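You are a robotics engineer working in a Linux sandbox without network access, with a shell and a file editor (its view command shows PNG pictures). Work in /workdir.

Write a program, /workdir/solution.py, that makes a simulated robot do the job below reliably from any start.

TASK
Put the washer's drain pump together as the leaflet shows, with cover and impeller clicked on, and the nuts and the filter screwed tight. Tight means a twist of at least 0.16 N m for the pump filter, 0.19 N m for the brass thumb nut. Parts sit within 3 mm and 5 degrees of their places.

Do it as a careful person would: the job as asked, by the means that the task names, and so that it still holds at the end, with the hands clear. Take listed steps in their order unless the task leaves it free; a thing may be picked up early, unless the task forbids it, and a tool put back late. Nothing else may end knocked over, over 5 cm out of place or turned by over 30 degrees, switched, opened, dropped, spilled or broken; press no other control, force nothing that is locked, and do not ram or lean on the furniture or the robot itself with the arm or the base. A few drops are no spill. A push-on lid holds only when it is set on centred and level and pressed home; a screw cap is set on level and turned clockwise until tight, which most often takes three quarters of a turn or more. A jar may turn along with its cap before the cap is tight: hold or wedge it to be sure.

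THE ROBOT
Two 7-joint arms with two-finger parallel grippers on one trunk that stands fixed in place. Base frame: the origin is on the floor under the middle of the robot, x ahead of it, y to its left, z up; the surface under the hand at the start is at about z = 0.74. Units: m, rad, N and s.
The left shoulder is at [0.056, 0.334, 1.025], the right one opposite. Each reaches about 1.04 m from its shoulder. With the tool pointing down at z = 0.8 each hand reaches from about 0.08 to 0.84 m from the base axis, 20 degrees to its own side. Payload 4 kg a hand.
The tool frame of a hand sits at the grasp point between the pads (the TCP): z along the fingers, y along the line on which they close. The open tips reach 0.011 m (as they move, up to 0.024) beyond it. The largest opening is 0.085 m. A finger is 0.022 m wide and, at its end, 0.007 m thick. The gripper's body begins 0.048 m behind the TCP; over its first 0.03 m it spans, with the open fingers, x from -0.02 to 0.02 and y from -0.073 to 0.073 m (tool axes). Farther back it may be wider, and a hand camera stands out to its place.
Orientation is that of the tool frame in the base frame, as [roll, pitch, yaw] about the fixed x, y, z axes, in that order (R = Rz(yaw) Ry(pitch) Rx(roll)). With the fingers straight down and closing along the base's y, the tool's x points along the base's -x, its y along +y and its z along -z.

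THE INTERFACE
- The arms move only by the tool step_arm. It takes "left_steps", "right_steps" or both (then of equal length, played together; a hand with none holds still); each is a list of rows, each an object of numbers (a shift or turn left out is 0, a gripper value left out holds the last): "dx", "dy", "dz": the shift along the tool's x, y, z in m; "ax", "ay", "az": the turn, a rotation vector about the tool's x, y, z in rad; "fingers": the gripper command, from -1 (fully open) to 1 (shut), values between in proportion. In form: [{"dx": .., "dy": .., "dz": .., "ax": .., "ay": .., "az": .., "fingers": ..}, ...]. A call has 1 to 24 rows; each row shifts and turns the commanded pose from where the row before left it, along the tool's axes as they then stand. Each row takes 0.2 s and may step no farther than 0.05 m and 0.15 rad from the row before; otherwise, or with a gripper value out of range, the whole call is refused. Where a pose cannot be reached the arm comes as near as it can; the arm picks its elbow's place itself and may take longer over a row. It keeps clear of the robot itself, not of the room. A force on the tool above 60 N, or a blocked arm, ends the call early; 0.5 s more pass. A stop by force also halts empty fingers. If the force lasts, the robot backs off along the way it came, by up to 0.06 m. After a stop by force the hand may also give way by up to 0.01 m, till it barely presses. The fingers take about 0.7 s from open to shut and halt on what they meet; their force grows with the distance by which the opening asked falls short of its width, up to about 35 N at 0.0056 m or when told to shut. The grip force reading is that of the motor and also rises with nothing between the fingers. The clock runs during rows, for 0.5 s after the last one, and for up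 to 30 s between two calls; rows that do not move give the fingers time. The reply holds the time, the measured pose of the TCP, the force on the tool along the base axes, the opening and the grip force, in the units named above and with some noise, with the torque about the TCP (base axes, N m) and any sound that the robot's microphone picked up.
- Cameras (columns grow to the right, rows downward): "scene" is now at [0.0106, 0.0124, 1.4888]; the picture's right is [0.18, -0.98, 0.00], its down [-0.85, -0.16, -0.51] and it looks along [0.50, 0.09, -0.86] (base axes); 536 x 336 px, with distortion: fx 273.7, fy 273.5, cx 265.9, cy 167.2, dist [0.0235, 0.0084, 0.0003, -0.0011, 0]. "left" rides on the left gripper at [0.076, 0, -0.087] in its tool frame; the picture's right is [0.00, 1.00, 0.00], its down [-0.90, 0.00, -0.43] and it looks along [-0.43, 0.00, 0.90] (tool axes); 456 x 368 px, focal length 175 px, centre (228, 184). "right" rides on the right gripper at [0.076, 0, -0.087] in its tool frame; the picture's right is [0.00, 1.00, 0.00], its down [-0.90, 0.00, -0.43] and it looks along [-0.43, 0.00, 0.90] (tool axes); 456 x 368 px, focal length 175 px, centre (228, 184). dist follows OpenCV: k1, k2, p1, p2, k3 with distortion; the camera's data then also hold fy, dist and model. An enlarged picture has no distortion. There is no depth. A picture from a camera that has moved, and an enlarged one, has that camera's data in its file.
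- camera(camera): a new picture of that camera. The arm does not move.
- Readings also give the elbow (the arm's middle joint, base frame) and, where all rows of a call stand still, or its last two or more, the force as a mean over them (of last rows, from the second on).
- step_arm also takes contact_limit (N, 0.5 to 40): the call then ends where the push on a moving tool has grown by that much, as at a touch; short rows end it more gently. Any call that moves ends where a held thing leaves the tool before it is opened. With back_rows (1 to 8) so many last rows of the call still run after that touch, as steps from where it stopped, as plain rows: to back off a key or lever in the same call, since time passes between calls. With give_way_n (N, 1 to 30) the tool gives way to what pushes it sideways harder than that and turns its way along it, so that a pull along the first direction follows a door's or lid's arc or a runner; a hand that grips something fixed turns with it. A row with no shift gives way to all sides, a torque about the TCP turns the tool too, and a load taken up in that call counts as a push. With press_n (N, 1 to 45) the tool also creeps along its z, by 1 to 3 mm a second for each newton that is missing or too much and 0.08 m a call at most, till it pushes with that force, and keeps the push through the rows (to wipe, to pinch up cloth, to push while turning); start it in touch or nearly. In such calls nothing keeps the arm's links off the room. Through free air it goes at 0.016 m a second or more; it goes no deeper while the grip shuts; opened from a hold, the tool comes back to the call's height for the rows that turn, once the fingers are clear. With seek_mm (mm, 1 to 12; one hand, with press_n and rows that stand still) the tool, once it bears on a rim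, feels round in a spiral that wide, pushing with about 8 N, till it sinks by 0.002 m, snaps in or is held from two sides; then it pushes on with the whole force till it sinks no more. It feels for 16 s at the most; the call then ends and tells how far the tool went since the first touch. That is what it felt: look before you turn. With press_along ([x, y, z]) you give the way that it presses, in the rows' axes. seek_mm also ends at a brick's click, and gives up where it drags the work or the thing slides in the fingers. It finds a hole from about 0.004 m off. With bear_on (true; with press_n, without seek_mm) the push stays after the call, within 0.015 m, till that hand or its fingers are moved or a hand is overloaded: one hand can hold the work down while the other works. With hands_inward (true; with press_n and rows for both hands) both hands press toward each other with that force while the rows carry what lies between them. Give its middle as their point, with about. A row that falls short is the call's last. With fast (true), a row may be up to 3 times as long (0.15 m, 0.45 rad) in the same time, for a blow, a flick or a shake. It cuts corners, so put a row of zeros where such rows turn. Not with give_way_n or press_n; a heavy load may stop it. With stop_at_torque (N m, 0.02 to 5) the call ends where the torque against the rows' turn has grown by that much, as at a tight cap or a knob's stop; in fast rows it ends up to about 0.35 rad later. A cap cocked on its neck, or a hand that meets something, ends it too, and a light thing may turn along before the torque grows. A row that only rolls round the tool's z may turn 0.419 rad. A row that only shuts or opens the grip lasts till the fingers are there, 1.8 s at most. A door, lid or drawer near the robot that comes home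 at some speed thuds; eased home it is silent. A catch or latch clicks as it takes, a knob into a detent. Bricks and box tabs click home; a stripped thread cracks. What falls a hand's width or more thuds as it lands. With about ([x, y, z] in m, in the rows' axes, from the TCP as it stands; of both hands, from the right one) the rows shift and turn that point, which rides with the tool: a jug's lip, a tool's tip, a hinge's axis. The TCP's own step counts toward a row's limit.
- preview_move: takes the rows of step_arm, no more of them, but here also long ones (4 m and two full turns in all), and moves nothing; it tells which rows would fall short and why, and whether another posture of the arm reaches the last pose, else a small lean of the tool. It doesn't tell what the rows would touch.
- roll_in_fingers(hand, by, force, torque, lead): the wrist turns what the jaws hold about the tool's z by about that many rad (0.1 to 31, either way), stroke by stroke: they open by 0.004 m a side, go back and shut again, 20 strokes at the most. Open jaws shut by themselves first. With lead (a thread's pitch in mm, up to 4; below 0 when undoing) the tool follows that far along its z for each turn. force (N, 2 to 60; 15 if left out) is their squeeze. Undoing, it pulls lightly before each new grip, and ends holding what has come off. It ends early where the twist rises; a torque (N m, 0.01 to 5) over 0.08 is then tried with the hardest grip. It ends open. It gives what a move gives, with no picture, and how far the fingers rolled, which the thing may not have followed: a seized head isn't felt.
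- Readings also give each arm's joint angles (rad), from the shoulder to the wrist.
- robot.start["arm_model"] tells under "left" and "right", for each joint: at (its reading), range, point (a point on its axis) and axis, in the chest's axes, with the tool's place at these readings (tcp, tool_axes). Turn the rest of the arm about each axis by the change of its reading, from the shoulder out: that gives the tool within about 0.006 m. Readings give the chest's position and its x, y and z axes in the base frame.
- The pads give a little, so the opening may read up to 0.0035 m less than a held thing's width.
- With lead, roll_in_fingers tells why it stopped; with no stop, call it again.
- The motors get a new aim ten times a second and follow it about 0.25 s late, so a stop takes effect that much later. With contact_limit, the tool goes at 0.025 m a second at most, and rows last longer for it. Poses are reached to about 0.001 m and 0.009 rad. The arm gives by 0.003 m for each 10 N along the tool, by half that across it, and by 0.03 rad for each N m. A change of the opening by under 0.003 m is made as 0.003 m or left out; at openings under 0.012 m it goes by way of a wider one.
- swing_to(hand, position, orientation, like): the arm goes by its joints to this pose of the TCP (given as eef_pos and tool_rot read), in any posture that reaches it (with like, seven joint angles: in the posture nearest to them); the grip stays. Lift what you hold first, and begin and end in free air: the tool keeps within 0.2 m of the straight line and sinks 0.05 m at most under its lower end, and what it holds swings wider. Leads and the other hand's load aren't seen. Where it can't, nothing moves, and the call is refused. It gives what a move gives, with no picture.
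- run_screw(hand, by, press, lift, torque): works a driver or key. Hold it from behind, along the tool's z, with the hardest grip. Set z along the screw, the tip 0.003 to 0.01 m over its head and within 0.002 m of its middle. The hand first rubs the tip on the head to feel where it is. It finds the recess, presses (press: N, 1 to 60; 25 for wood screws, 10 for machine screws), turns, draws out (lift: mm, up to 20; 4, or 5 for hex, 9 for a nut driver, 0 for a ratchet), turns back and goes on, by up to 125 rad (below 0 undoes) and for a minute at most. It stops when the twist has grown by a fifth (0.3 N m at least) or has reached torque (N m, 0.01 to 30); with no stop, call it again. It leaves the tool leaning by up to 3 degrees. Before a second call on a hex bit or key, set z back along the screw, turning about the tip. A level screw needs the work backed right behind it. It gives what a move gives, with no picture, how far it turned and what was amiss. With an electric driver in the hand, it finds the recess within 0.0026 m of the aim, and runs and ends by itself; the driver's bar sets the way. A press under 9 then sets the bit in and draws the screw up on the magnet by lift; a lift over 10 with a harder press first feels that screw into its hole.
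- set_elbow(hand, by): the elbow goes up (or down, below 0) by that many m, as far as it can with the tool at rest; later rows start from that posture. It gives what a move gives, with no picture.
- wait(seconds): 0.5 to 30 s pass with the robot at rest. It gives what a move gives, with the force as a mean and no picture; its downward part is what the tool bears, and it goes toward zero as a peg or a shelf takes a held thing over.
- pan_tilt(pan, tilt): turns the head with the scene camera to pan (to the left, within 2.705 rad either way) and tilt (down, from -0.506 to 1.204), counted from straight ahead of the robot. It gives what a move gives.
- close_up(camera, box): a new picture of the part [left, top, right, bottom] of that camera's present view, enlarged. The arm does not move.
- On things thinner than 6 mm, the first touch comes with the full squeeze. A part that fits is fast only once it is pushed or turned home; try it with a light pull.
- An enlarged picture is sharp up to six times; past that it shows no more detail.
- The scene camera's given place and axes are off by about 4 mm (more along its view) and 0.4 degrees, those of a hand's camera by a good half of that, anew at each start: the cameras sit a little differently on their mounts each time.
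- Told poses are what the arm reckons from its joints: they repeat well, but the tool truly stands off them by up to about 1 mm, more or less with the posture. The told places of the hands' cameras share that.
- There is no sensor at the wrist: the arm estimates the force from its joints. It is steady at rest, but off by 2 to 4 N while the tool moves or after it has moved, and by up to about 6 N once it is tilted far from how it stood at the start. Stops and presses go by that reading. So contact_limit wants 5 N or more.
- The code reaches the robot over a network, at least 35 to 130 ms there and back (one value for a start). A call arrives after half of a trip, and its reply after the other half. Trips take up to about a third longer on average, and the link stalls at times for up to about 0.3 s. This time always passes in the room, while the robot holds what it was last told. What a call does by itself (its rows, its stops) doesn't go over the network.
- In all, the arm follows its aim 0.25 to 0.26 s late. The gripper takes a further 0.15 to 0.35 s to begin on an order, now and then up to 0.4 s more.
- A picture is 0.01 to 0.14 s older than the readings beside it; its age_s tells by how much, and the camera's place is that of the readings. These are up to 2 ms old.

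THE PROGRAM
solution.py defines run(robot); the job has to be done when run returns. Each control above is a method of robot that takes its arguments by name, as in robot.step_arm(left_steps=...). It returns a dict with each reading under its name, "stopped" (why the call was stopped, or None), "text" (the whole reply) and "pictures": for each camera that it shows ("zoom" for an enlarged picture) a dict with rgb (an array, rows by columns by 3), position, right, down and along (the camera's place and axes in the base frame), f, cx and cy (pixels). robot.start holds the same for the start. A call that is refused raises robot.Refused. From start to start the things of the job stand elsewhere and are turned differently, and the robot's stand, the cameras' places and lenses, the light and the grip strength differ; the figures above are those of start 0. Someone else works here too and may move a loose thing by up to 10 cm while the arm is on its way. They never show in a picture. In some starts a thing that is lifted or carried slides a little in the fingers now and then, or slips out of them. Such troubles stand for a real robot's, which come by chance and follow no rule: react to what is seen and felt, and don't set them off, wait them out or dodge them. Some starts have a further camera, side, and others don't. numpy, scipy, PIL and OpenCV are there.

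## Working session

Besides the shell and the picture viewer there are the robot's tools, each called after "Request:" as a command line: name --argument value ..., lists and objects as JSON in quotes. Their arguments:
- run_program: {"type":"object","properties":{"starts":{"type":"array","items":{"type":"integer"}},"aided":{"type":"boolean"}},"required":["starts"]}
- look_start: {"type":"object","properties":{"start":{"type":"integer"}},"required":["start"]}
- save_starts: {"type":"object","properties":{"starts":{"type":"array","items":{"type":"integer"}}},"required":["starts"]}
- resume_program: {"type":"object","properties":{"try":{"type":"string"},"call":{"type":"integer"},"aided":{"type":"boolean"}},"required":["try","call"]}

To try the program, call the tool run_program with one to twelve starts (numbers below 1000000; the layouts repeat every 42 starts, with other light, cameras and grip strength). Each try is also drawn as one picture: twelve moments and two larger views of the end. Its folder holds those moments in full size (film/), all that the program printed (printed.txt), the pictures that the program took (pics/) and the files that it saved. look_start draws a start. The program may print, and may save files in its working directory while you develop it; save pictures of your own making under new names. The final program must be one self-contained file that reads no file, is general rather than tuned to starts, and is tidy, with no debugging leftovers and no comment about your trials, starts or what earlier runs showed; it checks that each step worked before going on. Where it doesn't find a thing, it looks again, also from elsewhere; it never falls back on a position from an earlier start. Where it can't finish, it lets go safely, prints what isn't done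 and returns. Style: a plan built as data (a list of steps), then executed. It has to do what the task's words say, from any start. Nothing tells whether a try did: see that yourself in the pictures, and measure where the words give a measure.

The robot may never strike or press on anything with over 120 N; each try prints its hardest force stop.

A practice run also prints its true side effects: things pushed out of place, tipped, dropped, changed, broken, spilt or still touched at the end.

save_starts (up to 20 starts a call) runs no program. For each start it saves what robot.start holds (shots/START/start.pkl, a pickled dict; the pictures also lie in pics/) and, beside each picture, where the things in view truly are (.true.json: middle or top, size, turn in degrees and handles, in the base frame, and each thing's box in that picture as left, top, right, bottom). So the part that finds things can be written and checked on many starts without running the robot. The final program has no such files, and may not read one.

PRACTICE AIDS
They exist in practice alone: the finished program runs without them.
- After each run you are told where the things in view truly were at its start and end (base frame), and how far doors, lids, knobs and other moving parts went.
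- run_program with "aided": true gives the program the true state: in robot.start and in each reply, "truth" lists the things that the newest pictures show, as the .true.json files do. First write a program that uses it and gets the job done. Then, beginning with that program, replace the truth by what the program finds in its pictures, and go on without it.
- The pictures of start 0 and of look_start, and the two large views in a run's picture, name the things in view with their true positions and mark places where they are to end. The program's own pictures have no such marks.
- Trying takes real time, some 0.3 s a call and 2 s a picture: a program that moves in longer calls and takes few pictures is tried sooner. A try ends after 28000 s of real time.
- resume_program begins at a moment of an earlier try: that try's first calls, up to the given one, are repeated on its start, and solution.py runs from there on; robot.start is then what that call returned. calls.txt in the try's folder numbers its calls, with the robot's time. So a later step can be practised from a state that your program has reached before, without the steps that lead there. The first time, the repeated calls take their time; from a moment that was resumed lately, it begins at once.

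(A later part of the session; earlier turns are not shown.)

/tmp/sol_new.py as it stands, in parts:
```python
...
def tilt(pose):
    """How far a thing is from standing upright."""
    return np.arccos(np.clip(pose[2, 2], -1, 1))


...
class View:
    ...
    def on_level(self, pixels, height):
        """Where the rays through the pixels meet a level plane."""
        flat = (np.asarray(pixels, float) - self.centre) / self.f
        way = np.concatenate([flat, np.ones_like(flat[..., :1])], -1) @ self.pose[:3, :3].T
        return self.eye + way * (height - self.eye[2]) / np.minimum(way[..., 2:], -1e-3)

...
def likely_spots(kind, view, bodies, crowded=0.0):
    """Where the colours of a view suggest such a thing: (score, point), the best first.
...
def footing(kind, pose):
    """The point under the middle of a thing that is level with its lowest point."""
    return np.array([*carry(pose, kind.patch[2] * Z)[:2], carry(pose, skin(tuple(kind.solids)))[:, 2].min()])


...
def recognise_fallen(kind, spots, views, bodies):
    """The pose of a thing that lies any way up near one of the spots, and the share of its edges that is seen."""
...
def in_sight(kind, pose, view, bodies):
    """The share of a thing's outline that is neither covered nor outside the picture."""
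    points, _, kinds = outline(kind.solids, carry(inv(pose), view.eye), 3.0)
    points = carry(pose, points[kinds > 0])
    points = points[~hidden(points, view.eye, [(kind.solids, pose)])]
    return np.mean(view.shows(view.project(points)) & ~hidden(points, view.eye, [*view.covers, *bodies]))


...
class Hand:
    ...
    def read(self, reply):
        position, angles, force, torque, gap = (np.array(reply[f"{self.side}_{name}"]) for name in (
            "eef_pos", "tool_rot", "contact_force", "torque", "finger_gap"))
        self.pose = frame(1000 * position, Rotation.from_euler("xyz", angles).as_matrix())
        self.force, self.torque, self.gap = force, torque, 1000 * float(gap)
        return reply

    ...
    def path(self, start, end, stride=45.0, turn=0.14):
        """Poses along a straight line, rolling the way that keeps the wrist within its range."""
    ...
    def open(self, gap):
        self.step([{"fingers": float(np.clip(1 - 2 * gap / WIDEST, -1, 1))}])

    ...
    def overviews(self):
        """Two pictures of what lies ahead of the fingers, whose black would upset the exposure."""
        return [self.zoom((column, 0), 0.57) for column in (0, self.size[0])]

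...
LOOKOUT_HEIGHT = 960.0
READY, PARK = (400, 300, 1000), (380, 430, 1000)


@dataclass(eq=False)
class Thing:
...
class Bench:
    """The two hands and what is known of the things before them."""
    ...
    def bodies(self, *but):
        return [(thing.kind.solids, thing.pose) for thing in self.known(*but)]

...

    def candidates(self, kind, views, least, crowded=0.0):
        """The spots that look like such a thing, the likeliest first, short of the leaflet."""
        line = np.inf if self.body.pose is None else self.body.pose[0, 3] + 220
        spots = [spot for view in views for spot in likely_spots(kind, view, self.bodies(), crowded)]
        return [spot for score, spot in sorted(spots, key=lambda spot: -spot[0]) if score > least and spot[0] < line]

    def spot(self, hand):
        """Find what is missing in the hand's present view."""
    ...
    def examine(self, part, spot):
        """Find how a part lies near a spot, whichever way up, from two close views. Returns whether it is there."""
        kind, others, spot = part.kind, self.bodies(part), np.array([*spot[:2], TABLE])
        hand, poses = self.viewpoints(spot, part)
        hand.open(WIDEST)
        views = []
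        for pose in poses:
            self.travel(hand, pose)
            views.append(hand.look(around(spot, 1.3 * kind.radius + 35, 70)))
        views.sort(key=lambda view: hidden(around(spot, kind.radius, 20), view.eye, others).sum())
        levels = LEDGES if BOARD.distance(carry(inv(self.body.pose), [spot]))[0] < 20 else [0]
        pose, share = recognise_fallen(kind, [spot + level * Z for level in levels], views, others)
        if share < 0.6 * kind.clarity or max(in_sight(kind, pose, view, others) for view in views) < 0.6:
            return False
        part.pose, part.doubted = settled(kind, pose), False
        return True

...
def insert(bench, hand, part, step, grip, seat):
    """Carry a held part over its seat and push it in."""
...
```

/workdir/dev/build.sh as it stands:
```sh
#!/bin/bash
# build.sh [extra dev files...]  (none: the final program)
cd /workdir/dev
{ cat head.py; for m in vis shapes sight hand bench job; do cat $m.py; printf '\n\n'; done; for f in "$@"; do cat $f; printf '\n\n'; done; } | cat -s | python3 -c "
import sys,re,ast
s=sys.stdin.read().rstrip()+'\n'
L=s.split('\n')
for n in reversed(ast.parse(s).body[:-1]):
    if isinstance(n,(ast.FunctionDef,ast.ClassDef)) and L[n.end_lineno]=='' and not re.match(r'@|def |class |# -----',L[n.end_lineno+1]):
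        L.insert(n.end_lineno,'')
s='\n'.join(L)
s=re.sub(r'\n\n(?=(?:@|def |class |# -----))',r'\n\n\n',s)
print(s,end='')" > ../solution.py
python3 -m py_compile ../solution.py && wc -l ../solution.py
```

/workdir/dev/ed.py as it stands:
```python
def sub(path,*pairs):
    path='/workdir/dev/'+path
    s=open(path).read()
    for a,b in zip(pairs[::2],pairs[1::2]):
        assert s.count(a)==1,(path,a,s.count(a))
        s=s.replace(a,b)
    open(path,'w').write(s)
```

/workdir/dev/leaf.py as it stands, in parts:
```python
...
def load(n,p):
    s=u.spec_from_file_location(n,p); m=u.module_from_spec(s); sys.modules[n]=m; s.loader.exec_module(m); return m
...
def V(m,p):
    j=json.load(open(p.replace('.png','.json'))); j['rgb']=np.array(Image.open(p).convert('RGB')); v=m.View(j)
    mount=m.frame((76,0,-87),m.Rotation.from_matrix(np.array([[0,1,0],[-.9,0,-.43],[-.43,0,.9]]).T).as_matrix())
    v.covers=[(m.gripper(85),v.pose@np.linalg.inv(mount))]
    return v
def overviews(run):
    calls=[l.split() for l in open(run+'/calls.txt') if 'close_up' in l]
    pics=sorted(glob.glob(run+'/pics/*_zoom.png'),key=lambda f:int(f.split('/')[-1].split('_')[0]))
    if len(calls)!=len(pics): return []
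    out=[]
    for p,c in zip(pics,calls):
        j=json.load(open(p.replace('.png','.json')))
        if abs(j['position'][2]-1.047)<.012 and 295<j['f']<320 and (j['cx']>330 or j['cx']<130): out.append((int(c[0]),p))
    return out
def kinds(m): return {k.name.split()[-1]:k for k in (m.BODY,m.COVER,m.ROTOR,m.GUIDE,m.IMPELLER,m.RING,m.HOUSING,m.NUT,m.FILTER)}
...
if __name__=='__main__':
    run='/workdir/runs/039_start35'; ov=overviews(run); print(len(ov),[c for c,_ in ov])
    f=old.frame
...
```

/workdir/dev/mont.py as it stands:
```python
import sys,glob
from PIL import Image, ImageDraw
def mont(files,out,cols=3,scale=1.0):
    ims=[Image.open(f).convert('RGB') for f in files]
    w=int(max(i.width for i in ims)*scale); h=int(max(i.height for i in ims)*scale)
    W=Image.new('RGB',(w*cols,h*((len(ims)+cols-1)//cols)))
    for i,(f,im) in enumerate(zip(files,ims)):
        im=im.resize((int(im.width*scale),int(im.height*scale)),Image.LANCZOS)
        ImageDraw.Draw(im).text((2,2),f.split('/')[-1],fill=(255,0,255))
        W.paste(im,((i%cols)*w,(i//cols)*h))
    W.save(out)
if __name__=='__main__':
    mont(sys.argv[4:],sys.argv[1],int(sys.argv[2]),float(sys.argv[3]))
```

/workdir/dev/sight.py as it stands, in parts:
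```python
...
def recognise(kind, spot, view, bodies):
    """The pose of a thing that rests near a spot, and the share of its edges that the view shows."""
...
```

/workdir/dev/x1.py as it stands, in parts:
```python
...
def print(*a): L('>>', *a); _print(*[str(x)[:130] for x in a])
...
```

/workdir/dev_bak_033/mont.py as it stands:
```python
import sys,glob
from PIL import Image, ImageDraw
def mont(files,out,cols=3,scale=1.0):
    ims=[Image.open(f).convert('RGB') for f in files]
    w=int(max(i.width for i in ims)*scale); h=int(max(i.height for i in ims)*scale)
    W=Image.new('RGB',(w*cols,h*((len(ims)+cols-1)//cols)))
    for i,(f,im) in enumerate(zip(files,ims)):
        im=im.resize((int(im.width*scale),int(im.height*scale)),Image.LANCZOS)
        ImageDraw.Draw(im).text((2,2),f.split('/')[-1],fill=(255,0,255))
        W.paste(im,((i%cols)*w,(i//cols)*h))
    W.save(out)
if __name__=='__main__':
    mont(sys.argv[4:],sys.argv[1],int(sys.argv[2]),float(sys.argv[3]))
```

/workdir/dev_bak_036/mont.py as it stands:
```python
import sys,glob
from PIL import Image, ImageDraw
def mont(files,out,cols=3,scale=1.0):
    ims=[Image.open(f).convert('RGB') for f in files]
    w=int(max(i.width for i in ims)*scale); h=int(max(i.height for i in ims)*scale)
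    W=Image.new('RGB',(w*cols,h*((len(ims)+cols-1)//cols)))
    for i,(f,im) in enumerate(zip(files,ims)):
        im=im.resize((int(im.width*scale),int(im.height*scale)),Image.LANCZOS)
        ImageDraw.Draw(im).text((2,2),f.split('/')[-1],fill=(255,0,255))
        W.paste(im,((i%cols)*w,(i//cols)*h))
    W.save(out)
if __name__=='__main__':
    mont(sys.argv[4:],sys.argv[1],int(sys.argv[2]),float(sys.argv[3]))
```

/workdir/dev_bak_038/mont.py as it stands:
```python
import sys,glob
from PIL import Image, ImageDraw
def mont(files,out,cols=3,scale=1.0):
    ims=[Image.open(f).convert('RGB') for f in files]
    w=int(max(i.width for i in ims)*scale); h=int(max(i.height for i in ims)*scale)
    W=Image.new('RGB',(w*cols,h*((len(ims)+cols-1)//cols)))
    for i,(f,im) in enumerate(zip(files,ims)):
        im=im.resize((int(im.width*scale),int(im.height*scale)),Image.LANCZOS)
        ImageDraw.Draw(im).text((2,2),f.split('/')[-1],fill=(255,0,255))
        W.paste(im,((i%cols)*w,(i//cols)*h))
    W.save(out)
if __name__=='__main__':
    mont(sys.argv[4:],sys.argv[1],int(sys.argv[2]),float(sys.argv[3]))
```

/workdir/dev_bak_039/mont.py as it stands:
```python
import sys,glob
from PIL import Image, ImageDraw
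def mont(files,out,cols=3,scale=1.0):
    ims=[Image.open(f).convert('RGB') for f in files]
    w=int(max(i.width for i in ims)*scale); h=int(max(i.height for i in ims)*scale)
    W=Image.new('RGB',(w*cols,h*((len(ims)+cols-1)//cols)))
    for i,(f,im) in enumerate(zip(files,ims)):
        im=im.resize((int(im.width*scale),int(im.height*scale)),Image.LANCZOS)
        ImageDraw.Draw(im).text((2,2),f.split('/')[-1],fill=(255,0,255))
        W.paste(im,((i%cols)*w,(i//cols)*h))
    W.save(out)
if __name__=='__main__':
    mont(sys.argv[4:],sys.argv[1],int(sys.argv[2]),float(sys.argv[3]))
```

View /tmp/bd.png

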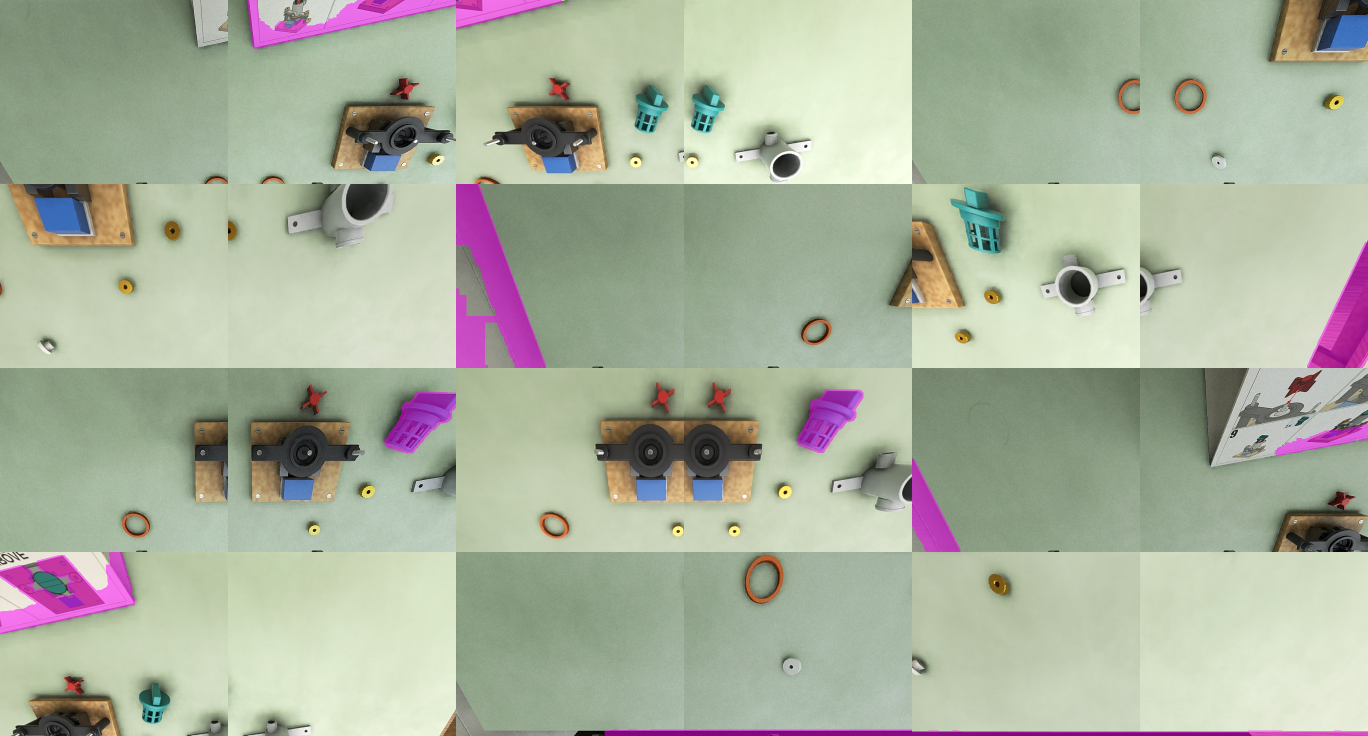

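```bash
cd /workdir; cp dev_bak_039/sight.py dev/sight.py; python3 - <<'EOF'
import re,glob,collections,json
import numpy as np
R=collections.defaultdict(list); T=[]
for f in sorted(glob.glob('runs/03[0-8]_start*/log.txt')+glob.glob('runs/029_start*/log.txt')):
    body=None
    for l in open(f):
        m=re.match(r'\s+fit\d+ (\w+) share ([\d.]+) at \[([^\]]*)\].*\] (\w+) \[',l)
        if not m: continue
        p=np.array(m[3].split(),float); s=float(m[2])
        if m[1]=='body' and s>.65 and body is None: body=p
        if body is None or m[1]=='body': continue
        d=p-body
        if m[4]=='recognise' and d[0]>110: R[m[1]].append((s,int(d[0]),int(d[1])))
        if m[4]=='take' and s>.5: T.append((int(d[0]),int(d[1]),m[1],s,f.split('/')[1]))
for k,v in R.items(): print(k,len(v),sorted(v,reverse=True)[:22])
print(sorted(T,reverse=True)[:25],len(T))
EOF
cat > /tmp/lf2.py <<'EOF'
import sys; sys.path.insert(0,'/workdir/dev')
from leaf import *
run='/workdir/runs/039_start35'; m=old
calls=[l.split() for l in open(run+'/calls.txt') if 'close_up' in l]
pics=sorted(glob.glob(run+'/pics/*_zoom.png'),key=lambda f:int(f.split('/')[-1].split('_')[0]))
for p,c in zip(pics,calls):
    if 100<int(c[0])<280:
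        j=json.load(open(p.replace('.png','.json')))
        if j['f']>330 and j['position'][2]>1.03:
            v=V(m,p); spot=v.on_level(v.size/2,746); spot[2]=740
            if spot[0]>720:
                print(c[0],spot.round(),[(k.name.split()[-1],round(m.recognise(k,spot,v,[])[1],2)) for k in (m.GUIDE,m.NUT,m.ROTOR,m.COVER,m.IMPELLER,m.RING)])
EOF
python3 /tmp/lf2.py
```

```text
cover 7 [(1.0, 147, 141), (0.95, 123, 285), (0.93, 123, 285), (0.91, 114, 69), (0.9, 115, 68), (0.86, 115, 69), (0.86, 114, 69)]
filter 14 [(0.88, 152, -184), (0.8, 172, -49), (0.79, 173, -48), (0.79, 172, -48), (0.79, 172, -49), (0.79, 172, -49), (0.76, 112, -347), (0.76, 112, -347), (0.75, 112, -347), (0.72, 173, -47), (0.72, 173, -47), (0.66, 175, -45), (0.63, 177, -42), (0.62, 177, -42)]
housing 56 [(0.92, 180, -246), (0.92, 180, -246), (0.84, 181, -246), (0.84, 181, -246), (0.43, 176, 45), (0.43, 131, -124), (0.43, 131, -124), (0.43, 131, -124), (0.42, 176, 45), (0.42, 131, -124), (0.41, 197, -249), (0.41, 175, 47), (0.41, 131, -124), (0.39, 180, -253), (0.39, 179, -254), (0.38, 185, -61), (0.37, 202, -45), (0.35, 196, -177), (0.35, 186, -62), (0.34, 200, -14), (0.33, 205, -31), (0.33, 182, -52)]
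guide 53 [(0.74, 111, -30), (0.68, 111, -30), (0.43, 211, 181), (0.35, 206, 113), (0.32, 197, -116), (0.32, 191, -106), (0.31, 191, -107), (0.3, 191, -46), (0.29, 197, -115), (0.29, 174, -146), (0.28, 201, 133), (0.28, 190, -106), (0.27, 205, 134), (0.27, 201, 134), (0.26, 195, -1), (0.24, 191, 26), (0.23, 193, -75), (0.23, 191, 242), (0.23, 188, 0), (0.21, 187, -12), (0.2, 192, 247), (0.2, 192, 137)]
impeller 12 [(0.97, 123, 50), (0.97, 112, 59), (0.96, 124, 50), (0.94, 116, 325), (0.94, 112, 58), (0.93, 116, 325), (0.92, 127, 99), (0.92, 113, 180), (0.92, 113, 180), (0.92, 112, 179), (0.9, 126, 100), (0.9, 126, 100)]
ring 11 [(0.97, 119, 51), (0.97, 114, 189), (0.97, 114, 188), (0.96, 126, 40), (0.96, 119, 51), (0.96, 115, 189), (0.95, 127, 40), (0.95, 126, 40), (0.95, 115, 189), (0.94, 119, 50), (0.93, 119, 50)]
nut 14 [(0.82, 139, -22), (0.81, 111, 22), (0.79, 139, -22), (0.79, 112, 71), (0.79, 111, 71), (0.79, 111, 71), (0.76, 140, -22), (0.76, 112, 71), (0.72, 169, -310), (0.72, 168, -309), (0.72, 168, -309), (0.71, 169, -310), (0.7, 168, -309), (0.69, 168, -309)]
rotor 8 [(0.43, 112, -79), (0.43, 112, -79), (0.29, 112, -77), (0.25, 118, -80), (0.21, 113, -78), (0.16, 117, -82), (0.15, 113, -81), (0.13, 113, -84)]
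[(180, -246, 'housing', 0.88, '032_start8'), (180, -246, 'housing', 0.84, '029_start8'), (168, -310, 'nut', 0.82, '030_start1'), (167, -310, 'nut', 0.86, '038_start43'), (151, -184, 'filter', 0.8, '030_start7'), (146, 141, 'cover', 0.93, '037_start63'), (139, -23, 'nut', 0.86, '037_start71'), (138, -24, 'nut', 0.88, '033_start29'), (127, 100, 'impeller', 0.95, '032_start19'), (126, 100, 'impeller', 0.97, '030_start19'), (126, 98, 'impeller', 0.96, '037_start61'), (126, 42, 'ring', 0.95, '030_start0'), (124, 50, 'impeller', 0.96, '030_start2'), (124, 38, 'ring', 0.96, '038_start42'), (123, 286, 'cover', 0.97, '029_start11'), (123, 49, 'impeller', 0.97, '038_start44'), (119, 51, 'ring', 0.93, '037_start65'), (116, 323, 'impeller', 0.94, '029_start9'), (116, 50, 'ring', 0.97, '033_start23'), (115, 191, 'ring', 0.95, '038_start46'), (114, 68, 'cover', 1.0, '038_start63'), (114, 67, 'cover', 1.0, '038_start105'), (114, 57, 'impeller', 0.95, '038_start45'), (113, 187, 'ring', 0.95, '030_start4'), (113, 183, 'impeller', 0.93, '037_start68')] 654
120 [751. 207. 740.] [('guide', np.float64(0.15)), ('nut', np.float64(0.26)), ('rotor', np.float64(0.27)), ('cover', np.float64(0.49)), ('impeller', np.float64(0.25)), ('ring', np.float64(0.2))]
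121 [757.  68. 740.] [('guide', np.float64(0.1)), ('nut', np.float64(0.17)), ('rotor', np.float64(0.21)), ('cover', np.float64(0.5)), ('impeller', np.float64(0.18)), ('ring', np.float64(0.09))]
122 [752. -28. 740.] [('guide', np.float64(0.13)), ('nut', np.float64(0.09)), ('rotor', np.float64(0.11)), ('cover', np.float64(0.22)), ('impeller', np.float64(0.14)), ('ring', np.float64(0.09))]
130 [750.  24. 740.] [('guide', np.float64(0.07)), ('nut', np.float64(0.08)), ('rotor', np.float64(0.13)), ('cover', np.float64(0.21)), ('impeller', np.float64(0.16)), ('ring', np.float64(0.06))]
131 [756.  31. 740.] [('guide', np.float64(0.07)), ('nut', np.float64(0.06)), ('rotor', np.float64(0.15)), ('cover', np.float64(0.17)), ('impeller', np.float64(0.18)), ('ring', np.float64(0.04))]
132 [752.  -9. 740.] [('guide', np.float64(0.06)), ('nut', np.float64(0.07)), ('rotor', np.float64(0.09)), ('cover', np.float64(0.21)), ('impeller', np.float64(0.11)), ('ring', np.float64(0.06))]
166 [755. 201. 740.] [('guide', np.float64(0.21)), ('nut', np.float64(0.28)), ('rotor', np.float64(0.4)), ('cover', np.float64(0.36)), ('impeller', np.float64(0.26)), ('ring', np.float64(0.22))]
167 [775.  73. 740.] [('guide', np.float64(0.21)), ('nut', np.float64(0.21)), ('rotor', np.float64(0.26)), ('cover', np.float64(0.39)), ('impeller', np.float64(0.22)), ('ring', np.float64(0.19))]
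168 [769. 103. 740.] [('guide', np.float64(0.23)), ('nut', np.float64(0.19)), ('rotor', np.float64(0.25)), ('cover', np.float64(0.36)), ('impeller', np.float64(0.27)), ('ring', np.float64(0.25))]
173 [787. -27. 740.] [('guide', np.float64(0.15)), ('nut', np.float64(0.19)), ('rotor', np.float64(0.15)), ('cover', np.float64(0.47)), ('impeller', np.float64(0.2)), ('ring', np.float64(0.14))]
174 [ 822. -167.  740.] [('guide', np.float64(0.15)), ('nut', np.float64(0.22)), ('rotor', np.float64(0.18)), ('cover', np.float64(0.42)), ('impeller', np.float64(0.21)), ('ring', np.float64(0.15))]
175 [792. -30. 740.] [('guide', np.float64(0.15)), ('nut', np.float64(0.17)), ('rotor', np.float64(0.16)), ('cover', np.float64(0.48)), ('impeller', np.float64(0.19)), ('ring', np.float64(0.17))]
214 [756.  97. 740.] [('guide', np.float64(0.1)), ('nut', np.float64(0.08)), ('rotor', np.float64(0.12)), ('cover', np.float64(0.23)), ('impeller', np.float64(0.17)), ('ring', np.float64(0.06))]
215 [755. 211. 740.] [('guide', np.float64(0.12)), ('nut', np.float64(0.25)), ('rotor', np.float64(0.2)), ('cover', np.float64(0.56)), ('impeller', np.float64(0.21)), ('ring', np.float64(0.08))]
216 [755. 205. 740.] [('guide', np.float64(0.14)), ('nut', np.float64(0.25)), ('rotor', np.float64(0.19)), ('cover', np.float64(0.57)), ('impeller', np.float64(0.21)), ('ring', np.float64(0.08))]
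257 [775. 204. 740.] [('guide', np.float64(0.22)), ('nut', np.float64(0.31)), ('rotor', np.float64(0.45)), ('cover', np.float64(0.42)), ('impeller', np.float64(0.32)), ('ring', np.float64(0.21))]
258 [793.  75. 740.] [('guide', np.float64(0.2)), ('nut', np.float64(0.3)), ('rotor', np.float64(0.36)), ('cover', np.float64(0.42)), ('impeller', np.float64(0.31)), ('ring', np.float64(0.2))]
259 [787. 108. 740.] [('guide', np.float64(0.23)), ('nut', np.float64(0.25)), ('rotor', np.float64(0.27)), ('cover', np.float64(0.42)), ('impeller', np.float64(0.36)), ('ring', np.float64(0.18))]
264 [807. -38. 740.] [('guide', np.float64(0.14)), ('nut', np.float64(0.16)), ('rotor', np.float64(0.18)), ('cover', np.float64(0.46)), ('impeller', np.float64(0.2)), ('ring', np.float64(0.22))]
265 [808. -39. 740.] [('guide', np.float64(0.14)), ('nut', np.float64(0.2)), ('rotor', np.float64(0.19)), ('cover', np.float64(0.44)), ('impeller', np.float64(0.18)), ('ring', np.float64(0.18))]
```

```bash
cd /workdir/dev; python3 - <<'EOF'
exec(open('/workdir/dev/ed.py').read())
sub('bench.py', '''    def candidates(self, kind, views, least, crowded=0.0):
        """The spots that look like such a thing, the likeliest first, short of the leaflet."""
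        line = np.inf if self.body.pose is None else self.body.pose[0, 3] + 220
        spots = [spot for view in views for spot in likely_spots(kind, view, self.bodies(), crowded)]
        return [spot for score, spot in sorted(spots, key=lambda spot: -spot[0]) if score > least and spot[0] < line]
''', '''    def behind(self, spot):
        """How far a spot lies behind the pump."""
        return 0.0 if self.body.pose is None else spot[0] - self.body.pose[0, 3]

    def deceptive(self, kind, spot):
        """Whether the leaflet may stand at a spot, and its drawings could pass for such a thing."""
        return kind.radius < 40 and self.behind(spot) > LEAFLET[0]

    def candidates(self, kind, views, least, crowded=0.0):
        """The spots that look like such a thing, the likeliest first, short of the leaflet."""
        spots = [(score * (0.3 if self.deceptive(kind, spot) else 1), spot)
                 for view in views for score, spot in likely_spots(kind, view, self.bodies(), crowded)
                 if score > least and self.behind(spot) < LEAFLET[1]]
        return [spot for _, spot in sorted(spots, key=lambda spot: -spot[0])]
''',
'''        if share < 0.6 * kind.clarity or max(in_sight(kind, pose, view, others) for view in views) < 0.6:
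''', '''        least = 0.8 if tilt(pose) > 0.3 and self.deceptive(kind, footing(kind, pose)) else 0.6
        if share < least or max(in_sight(kind, pose, view, others) for view in views) < 0.6:
''',
'''READY, PARK = (400, 300, 1000), (380, 430, 1000)
''', '''READY, PARK = (400, 300, 1000), (380, 430, 1000)
LEAFLET = (135, 220)    # how far behind the pump its foot may be
''')
EOF
./build.sh; awk 'length>120' ../solution.py; diff ../clean_039.py ../solution.py; cp ../solution.py ../clean_040.py; cp ../solution.py /tmp/sol_new.py
cat > /tmp/lf3.py <<'EOF'
import sys; sys.path.insert(0,'/workdir/dev')
from leaf import *
m=new; run='/workdir/runs/039_start35'; ov=overviews(run); f=m.frame; K=kinds(m)
others=[('body',f((600,-30,740))),('cover',f((544,-30,766))),('ring',f((459,180,740))),('housing',f((555,-344,740),(0,0,np.radians(190)))),('impeller',f((674,-48,740))),('nut',f((534,-175,740))),('nut',f((451,-85,740)))]
b=m.Bench.__new__(m.Bench); b.things=[m.Thing(K[n],p) for n,p in others]; b.body=b.things[0]
print([tuple(map(int,s[:2])) for s in b.candidates(m.GUIDE,[V(m,p) for c,p in ov if 100<c<188],.08,.4)])
for pair in [(215,218),(311,314),(593,596)]:
    views=[V(m,f'{run}/pics/{n}_zoom.png') for n in pair]
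    spot=np.mean([v.on_level(v.size/2,775) for v in views],0); spot[2]=740
    print(pair,[(k.name,round(float(m.recognise_fallen(k,[spot],views,[])[1]),2)) for k in (m.FILTER,m.HOUSING)])
EOF
python3 /tmp/lf3.py; cd ..
```

```text
1674 ../solution.py
851a852
> LEAFLET = (135, 220)    # how far behind the pump its foot may be
948a950,957
>     def behind(self, spot):
>         """How far a spot lies behind the pump."""
>         return 0.0 if self.body.pose is None else spot[0] - self.body.pose[0, 3]
> 
>     def deceptive(self, kind, spot):
>         """Whether the leaflet may stand at a spot, and its drawings could pass for such a thing."""
>         return kind.radius < 40 and self.behind(spot) > LEAFLET[0]
> 
951,953c960,963
<         line = np.inf if self.body.pose is None else self.body.pose[0, 3] + 220
<         spots = [spot for view in views for spot in likely_spots(kind, view, self.bodies(), crowded)]
<         return [spot for score, spot in sorted(spots, key=lambda spot: -spot[0]) if score > least and spot[0] < line]
---
>         spots = [(score * (0.3 if self.deceptive(kind, spot) else 1), spot)
>                  for view in views for score, spot in likely_spots(kind, view, self.bodies(), crowded)
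>                  if score > least and self.behind(spot) < LEAFLET[1]]
>         return [spot for _, spot in sorted(spots, key=lambda spot: -spot[0])]
1007c1017,1018
<         if share < 0.6 * kind.clarity or max(in_sight(kind, pose, view, others) for view in views) < 0.6:
---
>         least = 0.8 if tilt(pose) > 0.3 and self.deceptive(kind, footing(kind, pose)) else 0.6
>         if share < least or max(in_sight(kind, pose, view, others) for view in views) < 0.6:
[(330, 116), (326, 116), (330, 106), (328, 108), (546, -286), (564, -396), (546, -286), (546, -278), (568, -408), (568, -408), (548, -296), (180, 468), (784, 24), (564, -398), (546, -288), (750, 208), (754, 204), (790, -6), (512, -348), (774, 76), (514, -350), (788, -8), (560, -376), (788, 2), (750, 208), (774, 76), (530, -380), (768, 64), (788, -28), (506, -412), (572, -414), (180, 542), (180, 498), (548, -316), (768, 106), (746, 178), (778, 220)]
(215, 218) [('pump filter', 0.39), ('pump housing', 0.42)]
(311, 314) [('pump filter', 0.41), ('pump housing', 0.27)]
(593, 596) [('pump filter', 0.39), ('pump housing', 0.29)]
```

Request:
run_program --starts '[35,210,211,218,222,227,229,233,236,238,239,248]'

```text
start 35: the program ran to its end; ended at 1130 s after 678 calls; force stops 0; side effects: none; picture: runs/040_start35/film.png
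truly, at the start (base frame, m): magnet rotor middle [0.591, 0.105, 0.767], turned -109.0 degrees; shaft guide middle [0.429, 0.036, 0.748], turned -24.0 degrees; seal ring middle [0.459, 0.18, 0.744], turned -99.0 degrees; pump housing middle [0.555, -0.344, 0.776], turned 100.0 degrees; coil cover middle [0.501, 0.074, 0.751], turned 100.0 degrees; impeller middle [0.674, -0.048, 0.748], turned -152.0 degrees; pump filter middle [0.641, -0.207, 0.766], turned -136.0 degrees; brass thumb nut middle [0.534, -0.175, 0.747], turned 159.0 degrees; brass thumb nut middle [0.451, -0.085, 0.747], turned 51.0 degrees
truly, at the end (base frame, m): magnet rotor middle [0.6, -0.03, 0.795], turned -70.0 degrees; shaft guide middle [0.6, -0.03, 0.802], turned -54.0 degrees; seal ring middle [0.6, -0.03, 0.804], turned -176.0 degrees; pump housing middle [0.6, -0.03, 0.845], turned -90.0 degrees; coil cover middle [0.544, -0.03, 0.777], turned -90.0 degrees; pump filter middle [0.6, -0.03, 0.87], turned 141.0 degrees; brass thumb nut middle [0.6, 0.037, 0.822], turned -155.0 degrees; brass thumb nut middle [0.6, -0.097, 0.822], turned 68.0 degrees
The pump is put together.

start 210: the program ran to its end; ended at 1144 s after 695 calls; force stops 0; side effects: none; picture: runs/040_start210/film.png
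truly, at the start (base frame, m): magnet rotor middle [0.456, 0.262, 0.767], turned -42.0 degrees; shaft guide middle [0.395, 0.022, 0.748], turned 156.0 degrees; seal ring middle [0.727, 0.061, 0.744], turned 28.0 degrees; pump housing middle [0.661, -0.126, 0.776], turned -109.0 degrees; coil cover middle [0.415, -0.09, 0.751], turned -98.0 degrees; impeller middle [0.526, 0.276, 0.748], turned -65.0 degrees; pump filter middle [0.34, -0.18, 0.766], turned -39.0 degrees; brass thumb nut middle [0.537, 0.154, 0.747], turned -53.0 degrees; brass thumb nut middle [0.445, 0.081, 0.747], turned -172.0 degrees
truly, at the end (base frame, m): magnet rotor middle [0.6, 0.02, 0.795], turned -26.0 degrees; shaft guide middle [0.6, 0.02, 0.802], turned 127.0 degrees; seal ring middle [0.6, 0.02, 0.804], turned 77.0 degrees; pump housing middle [0.6, 0.02, 0.845], turned -90.0 degrees; coil cover middle [0.544, 0.02, 0.777], turned -90.0 degrees; impeller middle [0.6, 0.02, 0.819], turned -120.0 degrees; pump filter middle [0.6, 0.02, 0.87], turned 118.0 degrees; brass thumb nut middle [0.6, 0.087, 0.822], turned -97.0 degrees; brass thumb nut middle [0.6, -0.047, 0.822], turned 179.0 degrees
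Once more, as the coil cover is not where it was.
The pump is put together.

start 211: the program ran to its end; ended at 1197 s after 767 calls; force stops 0; side effects: none; picture: runs/040_start211/film.png
truly, at the start (base frame, m): magnet rotor middle [0.403, 0.325, 0.767], turned -40.0 degrees; shaft guide middle [0.483, 0.268, 0.748], turned 151.0 degrees; seal ring middle [0.454, 0.184, 0.744], turned 112.0 degrees; pump housing middle [0.682, -0.103, 0.776], turned 91.0 degrees; coil cover middle [0.411, 0.088, 0.751], turned 120.0 degrees; impeller middle [0.628, 0.233, 0.748], turned -118.0 degrees; pump filter middle [0.457, -0.029, 0.766], turned 54.0 degrees; brass thumb nut middle [0.769, -0.24, 0.747], turned -149.0 degrees; brass thumb nut middle [0.484, 0.099, 0.747], turned 97.0 degrees
truly, at the end (base frame, m): magnet rotor middle [0.6, 0.07, 0.795], turned -70.0 degrees; shaft guide middle [0.6, 0.07, 0.802], turned 105.0 degrees; seal ring middle [0.6, 0.07, 0.804], turned 81.0 degrees; pump housing middle [0.601, 0.07, 0.845], turned -90.0 degrees; coil cover middle [0.544, 0.07, 0.777], turned 90.0 degrees; impeller middle [0.6, 0.07, 0.819], turned -135.0 degrees; pump filter middle [0.601, 0.07, 0.87], turned 175.0 degrees; brass thumb nut middle [0.6, 0.003, 0.822], turned -84.0 degrees; brass thumb nut middle [0.6, 0.137, 0.822], turned 11.0 degrees
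Once more, as the right hand was stopped: stopped in row 6 (right hand): the held thing left the tool; the commanded pose is now the measured one.
The pump is put together.

start 218: the program ran to its end; ended at 1182 s after 713 calls; force stops 0; side effects: none; picture: runs/040_start218/film.png
truly, at the start (base frame, m): magnet rotor middle [0.56, 0.278, 0.767], turned 39.0 degrees; shaft guide middle [0.612, 0.253, 0.748], turned 59.0 degrees; seal ring middle [0.429, 0.038, 0.744], turned 109.0 degrees; pump housing middle [0.78, -0.176, 0.776], turned 72.0 degrees; coil cover middle [0.453, 0.19, 0.751], turned 74.0 degrees; impeller middle [0.569, 0.349, 0.748], turned 50.0 degrees; pump filter middle [0.431, -0.219, 0.766], turned 102.0 degrees; brass thumb nut middle [0.535, -0.134, 0.747], turned -177.0 degrees; brass thumb nut middle [0.443, -0.065, 0.747], turned 26.0 degrees
truly, at the end (base frame, m): magnet rotor middle [0.6, 0.07, 0.795], turned 42.0 degrees; shaft guide middle [0.6, 0.07, 0.802], turned 71.0 degrees; seal ring middle [0.6, 0.07, 0.804], turned 102.0 degrees; pump housing middle [0.6, 0.07, 0.845], turned -90.0 degrees; coil cover middle [0.544, 0.07, 0.777], turned 90.0 degrees; impeller middle [0.6, 0.07, 0.819], turned 45.0 degrees; pump filter middle [0.6, 0.07, 0.87], turned 179.0 degrees; brass thumb nut middle [0.6, 0.137, 0.822], turned 168.0 degrees; brass thumb nut middle [0.6, 0.003, 0.822], turned 2.0 degrees
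The pump is put together.

start 222: the program ran to its end; ended at 1210 s after 760 calls; force stops 0; side effects: none; picture: runs/040_start222/film.png
truly, at the start (base frame, m): magnet rotor middle [0.591, 0.02, 0.767], turned 45.0 degrees; shaft guide middle [0.7, 0.379, 0.748], turned -160.0 degrees; seal ring middle [0.508, 0.326, 0.744], turned -26.0 degrees; pump housing middle [0.708, -0.044, 0.776], turned 78.0 degrees; coil cover middle [0.516, 0.186, 0.751], turned -93.0 degrees; impeller middle [0.582, 0.409, 0.748], turned -49.0 degrees; pump filter middle [0.565, -0.179, 0.766], turned -2.0 degrees; brass thumb nut middle [0.466, 0.083, 0.747], turned -20.0 degrees; brass thumb nut middle [0.531, -0.01, 0.747], turned 64.0 degrees
truly, at the end (base frame, m): magnet rotor middle [0.65, 0.17, 0.795], turned 30.0 degrees; shaft guide middle [0.65, 0.17, 0.802], turned -130.0 degrees; seal ring middle [0.65, 0.17, 0.804], turned -70.0 degrees; pump housing middle [0.651, 0.17, 0.845], turned -90.0 degrees; coil cover middle [0.594, 0.17, 0.777], turned -90.0 degrees; impeller middle [0.65, 0.17, 0.819], turned -75.0 degrees; pump filter middle [0.651, 0.17, 0.87], turned 75.0 degrees; brass thumb nut middle [0.65, 0.103, 0.822], turned -90.0 degrees; brass thumb nut middle [0.65, 0.237, 0.822], turned 63.0 degrees
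Once more, as the fingers missed the shaft guide.
The pump is put together.

start 227: the program ran to its end; ended at 1341 s after 820 calls; force stops 0; side effects: none; picture: runs/040_start227/film.png
truly, at the start (base frame, m): magnet rotor middle [0.538, -0.134, 0.767], turned 94.0 degrees; shaft guide middle [0.479, 0.171, 0.748], turned 138.0 degrees; seal ring middle [0.462, 0.086, 0.744], turned 162.0 degrees; pump housing middle [0.727, -0.18, 0.776], turned 148.0 degrees; coil cover middle [0.524, -0.025, 0.751], turned 130.0 degrees; impeller middle [0.716, 0.234, 0.748], turned 63.0 degrees; pump filter middle [0.556, -0.285, 0.766], turned -154.0 degrees; brass thumb nut middle [0.558, 0.043, 0.747], turned 38.0 degrees; brass thumb nut middle [0.591, -0.161, 0.747], turned -108.0 degrees
truly, at the end (base frame, m): magnet rotor middle [0.701, 0.02, 0.795], turned 109.0 degrees; shaft guide middle [0.7, 0.02, 0.802], turned 143.0 degrees; seal ring middle [0.701, 0.02, 0.804], turned 67.0 degrees; pump housing middle [0.7, 0.02, 0.845], turned -90.0 degrees; coil cover middle [0.644, 0.02, 0.777], turned 90.0 degrees; impeller middle [0.701, 0.02, 0.819], turned 120.0 degrees; pump filter middle [0.7, 0.02, 0.87], turned -149.0 degrees; brass thumb nut middle [0.7, -0.047, 0.822], turned 42.0 degrees; brass thumb nut middle [0.7, 0.087, 0.822], turned -108.0 degrees
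Once more, as the right hand was stopped: stopped in row 5 (right hand): the held thing left the tool; the commanded pose is now the measured one.
The pump is put together.

start 229: the program ran to its end; ended at 1345 s after 859 calls; force stops 0; side effects: none; picture: runs/040_start229/film.png
truly, at the start (base frame, m): magnet rotor middle [0.514, -0.213, 0.767], turned -22.0 degrees; shaft guide middle [0.689, 0.153, 0.748], turned 49.0 degrees; seal ring middle [0.401, 0.172, 0.744], turned -63.0 degrees; pump housing middle [0.612, -0.275, 0.776], turned 70.0 degrees; coil cover middle [0.342, 0.038, 0.751], turned -170.0 degrees; impeller middle [0.727, 0.07, 0.748], turned -42.0 degrees; pump filter middle [0.695, -0.07, 0.766], turned -38.0 degrees; brass thumb nut middle [0.428, -0.3, 0.747], turned -36.0 degrees; brass thumb nut middle [0.402, 0.005, 0.747], turned -141.0 degrees
truly, at the end (base frame, m): magnet rotor middle [0.6, -0.03, 0.795], turned -37.0 degrees; shaft guide middle [0.6, -0.03, 0.802], turned 95.0 degrees; seal ring middle [0.6, -0.03, 0.804], turned -93.0 degrees; pump housing middle [0.6, -0.03, 0.845], turned -90.0 degrees; coil cover middle [0.544, -0.03, 0.777], turned -90.0 degrees; impeller middle [0.6, -0.03, 0.819], turned 15.0 degrees; pump filter middle [0.6, -0.03, 0.87], turned -158.0 degrees; brass thumb nut middle [0.6, -0.097, 0.822], turned 74.0 degrees; brass thumb nut middle [0.6, 0.037, 0.822], turned -155.0 degrees
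The pump is put together.

start 233: the program ran to its end; ended at 1033 s after 637 calls; force stops 0; side effects: none; picture: runs/040_start233/film.png
truly, at the start (base frame, m): magnet rotor middle [0.467, 0.243, 0.767], turned -70.0 degrees; shaft guide middle [0.567, 0.348, 0.748], turned 118.0 degrees; seal ring middle [0.769, 0.121, 0.744], turned 38.0 degrees; pump housing middle [0.721, -0.114, 0.776], turned -95.0 degrees; coil cover middle [0.482, 0.134, 0.751], turned 85.0 degrees; impeller middle [0.585, 0.222, 0.748], turned 60.0 degrees; pump filter middle [0.551, -0.256, 0.766], turned 6.0 degrees; brass thumb nut middle [0.62, -0.068, 0.747], turned 40.0 degrees; brass thumb nut middle [0.525, -0.049, 0.747], turned 72.0 degrees
truly, at the end (base frame, m): magnet rotor middle [0.65, 0.07, 0.795], turned -41.0 degrees; shaft guide middle [0.65, 0.07, 0.802], turned 126.0 degrees; seal ring middle [0.651, 0.07, 0.804], turned 65.0 degrees; pump housing middle [0.65, 0.07, 0.845], turned -90.0 degrees; coil cover middle [0.594, 0.07, 0.777], turned 90.0 degrees; impeller middle [0.65, 0.07, 0.819], turned 60.0 degrees; pump filter middle [0.65, 0.07, 0.87], turned 151.0 degrees; brass thumb nut middle [0.65, 0.137, 0.822], turned 73.0 degrees; brass thumb nut middle [0.65, 0.003, 0.822], turned 46.0 degrees
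The pump is put together.

start 236: the program ran to its end; ended at 1164 s after 726 calls; force stops 0; side effects: none; picture: runs/040_start236/film.png
truly, at the start (base frame, m): magnet rotor middle [0.535, 0.444, 0.767], turned 40.0 degrees; shaft guide middle [0.673, 0.257, 0.748], turned -112.0 degrees; seal ring middle [0.645, 0.429, 0.744], turned 25.0 degrees; pump housing middle [0.718, -0.029, 0.776], turned 72.0 degrees; coil cover middle [0.578, 0.312, 0.751], turned -64.0 degrees; impeller middle [0.763, 0.3, 0.748], turned 70.0 degrees; pump filter middle [0.486, -0.199, 0.766], turned 26.0 degrees; brass thumb nut middle [0.607, 0.002, 0.747], turned -40.0 degrees; brass thumb nut middle [0.436, 0.016, 0.747], turned 98.0 degrees
truly, at the end (base frame, m): magnet rotor middle [0.65, 0.12, 0.795], turned 68.0 degrees; shaft guide middle [0.65, 0.12, 0.802], turned -22.0 degrees; seal ring middle [0.65, 0.12, 0.804], turned -20.0 degrees; pump housing middle [0.651, 0.12, 0.845], turned -90.0 degrees; coil cover middle [0.594, 0.12, 0.777], turned -90.0 degrees; impeller middle [0.65, 0.12, 0.819], turned -16.0 degrees; pump filter middle [0.651, 0.12, 0.87], turned -163.0 degrees; brass thumb nut middle [0.65, 0.187, 0.822], turned 6.0 degrees; brass thumb nut middle [0.65, 0.053, 0.822], turned 42.0 degrees
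The pump is put together.

start 238: the program ran to its end; ended at 1148 s after 736 calls; force stops 0; side effects: none; picture: runs/040_start238/film.png
truly, at the start (base frame, m): magnet rotor middle [0.538, 0.309, 0.767], turned -135.0 degrees; shaft guide middle [0.559, 0.072, 0.748], turned -69.0 degrees; seal ring middle [0.689, 0.386, 0.744], turned 8.0 degrees; pump housing middle [0.795, 0.041, 0.776], turned 104.0 degrees; coil cover middle [0.65, 0.479, 0.751], turned 94.0 degrees; impeller middle [0.554, 0.2, 0.748], turned 3.0 degrees; pump filter middle [0.45, 0.059, 0.766], turned -137.0 degrees; brass thumb nut middle [0.68, -0.093, 0.747], turned -145.0 degrees; brass thumb nut middle [0.693, -0.024, 0.747], turned -177.0 degrees
truly, at the end (base frame, m): magnet rotor middle [0.7, 0.17, 0.795], turned 180.0 degrees; shaft guide middle [0.7, 0.17, 0.802], turned -144.0 degrees; seal ring middle [0.7, 0.17, 0.804], turned -18.0 degrees; pump housing middle [0.7, 0.169, 0.845], turned -90.0 degrees; coil cover middle [0.644, 0.17, 0.777], turned 90.0 degrees; impeller middle [0.7, 0.17, 0.819], turned 89.0 degrees; pump filter middle [0.7, 0.169, 0.87], turned -167.0 degrees; brass thumb nut middle [0.7, 0.103, 0.822], turned -79.0 degrees; brass thumb nut middle [0.7, 0.237, 0.822], turned 168.0 degrees
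The pump is put together.

start 239: the program ran to its end; ended at 1602 s after 1067 calls; force stops 0; side effects: none; picture: runs/040_start239/film.png
truly, at the start (base frame, m): magnet rotor middle [0.559, 0.073, 0.767], turned -7.0 degrees; shaft guide middle [0.513, -0.039, 0.748], turned -9.0 degrees; seal ring middle [0.676, 0.327, 0.744], turned 19.0 degrees; pump housing middle [0.696, -0.19, 0.776], turned -20.0 degrees; coil cover middle [0.645, 0.162, 0.751], turned -11.0 degrees; impeller middle [0.685, 0.096, 0.748], turned -9.0 degrees; pump filter middle [0.566, -0.289, 0.766], turned 38.0 degrees; brass thumb nut middle [0.553, -0.15, 0.747], turned -133.0 degrees; brass thumb nut middle [0.838, -0.054, 0.747], turned 162.0 degrees
truly, at the end (base frame, m): magnet rotor middle [0.7, -0.03, 0.795], turned -21.0 degrees; shaft guide middle [0.7, -0.03, 0.802], turned 6.0 degrees; seal ring middle [0.7, -0.03, 0.804], turned -12.0 degrees; pump housing middle [0.7, -0.03, 0.845], turned -90.0 degrees; coil cover middle [0.644, -0.03, 0.777], turned 90.0 degrees; impeller middle [0.7, -0.03, 0.819], turned 15.0 degrees; pump filter middle [0.7, -0.03, 0.87], turned 164.0 degrees; brass thumb nut middle [0.7, 0.037, 0.822], turned -100.0 degrees; brass thumb nut middle [0.7, -0.097, 0.822], turned -147.0 degrees
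Once more, as the seal ring is not where it was.
The pump is put together.

start 248: the program ran to its end; ended at 1243 s after 752 calls; force stops 0; side effects: none; picture: runs/040_start248/film.png
truly, at the start (base frame, m): magnet rotor middle [0.647, 0.098, 0.767], turned 7.0 degrees; shaft guide middle [0.591, 0.109, 0.748], turned 154.0 degrees; seal ring middle [0.47, 0.077, 0.744], turned -25.0 degrees; pump housing middle [0.486, -0.143, 0.776], turned -80.0 degrees; coil cover middle [0.554, 0.177, 0.751], turned 155.0 degrees; impeller middle [0.729, 0.093, 0.748], turned 4.0 degrees; pump filter middle [0.736, -0.15, 0.766], turned 53.0 degrees; brass thumb nut middle [0.697, -0.168, 0.747], turned 174.0 degrees; brass thumb nut middle [0.549, -0.281, 0.747], turned -176.0 degrees
truly, at the end (base frame, m): magnet rotor middle [0.65, -0.03, 0.795], turned 96.0 degrees; shaft guide middle [0.65, -0.03, 0.802], turned -123.0 degrees; seal ring middle [0.65, -0.03, 0.804], turned -103.0 degrees; pump housing middle [0.65, -0.03, 0.845], turned -90.0 degrees; coil cover middle [0.594, -0.03, 0.777], turned 90.0 degrees; impeller middle [0.65, -0.03, 0.819], turned 2.0 degrees; pump filter middle [0.65, -0.03, 0.87], turned 3.0 degrees; brass thumb nut middle [0.65, 0.037, 0.822], turned -154.0 degrees; brass thumb nut middle [0.65, -0.097, 0.822], turned -96.0 degrees
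Once more, as the seal ring is not where it was.
The pump is put together.
```

```bash
cd /workdir; cmp solution.py clean_040.py; cp -r dev dev_bak_040; python3 - <<'EOF'
import glob,sys,json
import numpy as np
sys.path.insert(0,'/workdir/dev')
from mont import mont
def low(run,t0,t1):
    calls=[l.split() for l in open(run+'/calls.txt') if 'close_up' in l]
    pics=sorted(glob.glob(run+'/pics/*_zoom.png'),key=lambda f:int(f.split('/')[-1].split('_')[0]))
    out=[]
    for p,c in zip(pics,calls):
        j=json.load(open(p.replace('.png','.json')))
        if t0<float(c[1])<t1 and j['position'][2]<1.02:
            out.append(p); print(p.split('/')[-1][:4],c[0],c[1],np.round(np.array(j['position'])*1000),end=' | ')
    print(); return out
a=low('runs/040_start222',105,330)[:14]; b=low('runs/040_start35',150,250)[:14]
mont(a+b,'/tmp/m.png',7,0.42); print(len(a),len(b))
EOF
sed -n 88,104p runs/039_start35/calls.txt
```

```text
090_ 72 110.4 [718. 452. 878.] | 132_ 109 158.1 [716. 538. 978.] | 135_ 111 160.2 [746. 391. 978.] | 141_ 116 179.6 [745. 391. 878.] | 148_ 122 189.1 [702. 117. 952.] | 149_ 123 190.2 [702. 117. 952.] | 155_ 128 196.8 [703. 117. 945.] | 159_ 132 201.9 [657. 404. 878.] | 166_ 138 211.1 [715. 134. 943.] | 167_ 139 212.3 [715. 134. 944.] | 174_ 145 220.4 [717. 134. 954.] | 177_ 148 224.4 [726. 171. 965.] | 187_ 157 237.5 [583. 302. 871.] | 194_ 163 245.9 [685. 100. 950.] | 195_ 164 247.3 [685. 100. 950.] | 200_ 169 252.3 [686.  99. 968.] | 204_ 172 257.3 [727. 172. 940.] | 210_ 178 267.0 [687. 106. 939.] | 216_ 183 277.7 [680.  47. 911.] | 226_ 192 292.5 [698.  90. 984.] | 227_ 193 293.9 [698.  90. 984.] | 229_ 195 295.6 [698.  88. 981.] | 230_ 196 297.1 [698.  88. 981.] | 236_ 201 303.1 [698.  87. 985.] | 242_ 207 316.7 [571. -75. 875.] | 249_ 213 326.6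 [686. 171. 950.] | 250_ 214 328.1 [686. 171. 950.] | 
123_ 103 150.4 [674. -11. 949.] | 124_ 104 151.5 [674. -11. 949.] | 134_ 112 168.5 [671. -14. 948.] | 138_ 116 173.3 [737. -65. 884.] | 146_ 123 181.5 [663. -12. 952.] | 147_ 124 182.8 [663. -12. 950.] | 154_ 130 188.3 [661. -12. 962.] | 160_ 135 197.6 [677. -29. 965.] | 173_ 147 216.6 [527. 135. 869.] | 180_ 153 224.7 [ 575. -107.  948.] | 181_ 154 225.9 [ 575. -107.  948.] | 183_ 156 227.0 [ 575. -108.  946.] | 184_ 157 228.3 [ 575. -108.  946.] | 189_ 162 233.0 [ 575. -108.  968.] | 195_ 167 241.8 [ 590. -412.  928.] | 
14 14
88 117.9 s step_arm
89 118.7 s step_arm
90 118.7 s close_up
91 126.8 s step_arm
92 126.9 s preview_move
93 128.6 s step_arm
94 132.0 s step_arm
95 132.0 s close_up
96 132.8 s step_arm
97 133.6 s step_arm
98 134.3 s step_arm
99 135.8 s step_arm
100 136.6 s step_arm
101 137.7 s step_arm
102 140.3 s step_arm
103 141.5 s step_arm
104 142.2 s step_arm
```

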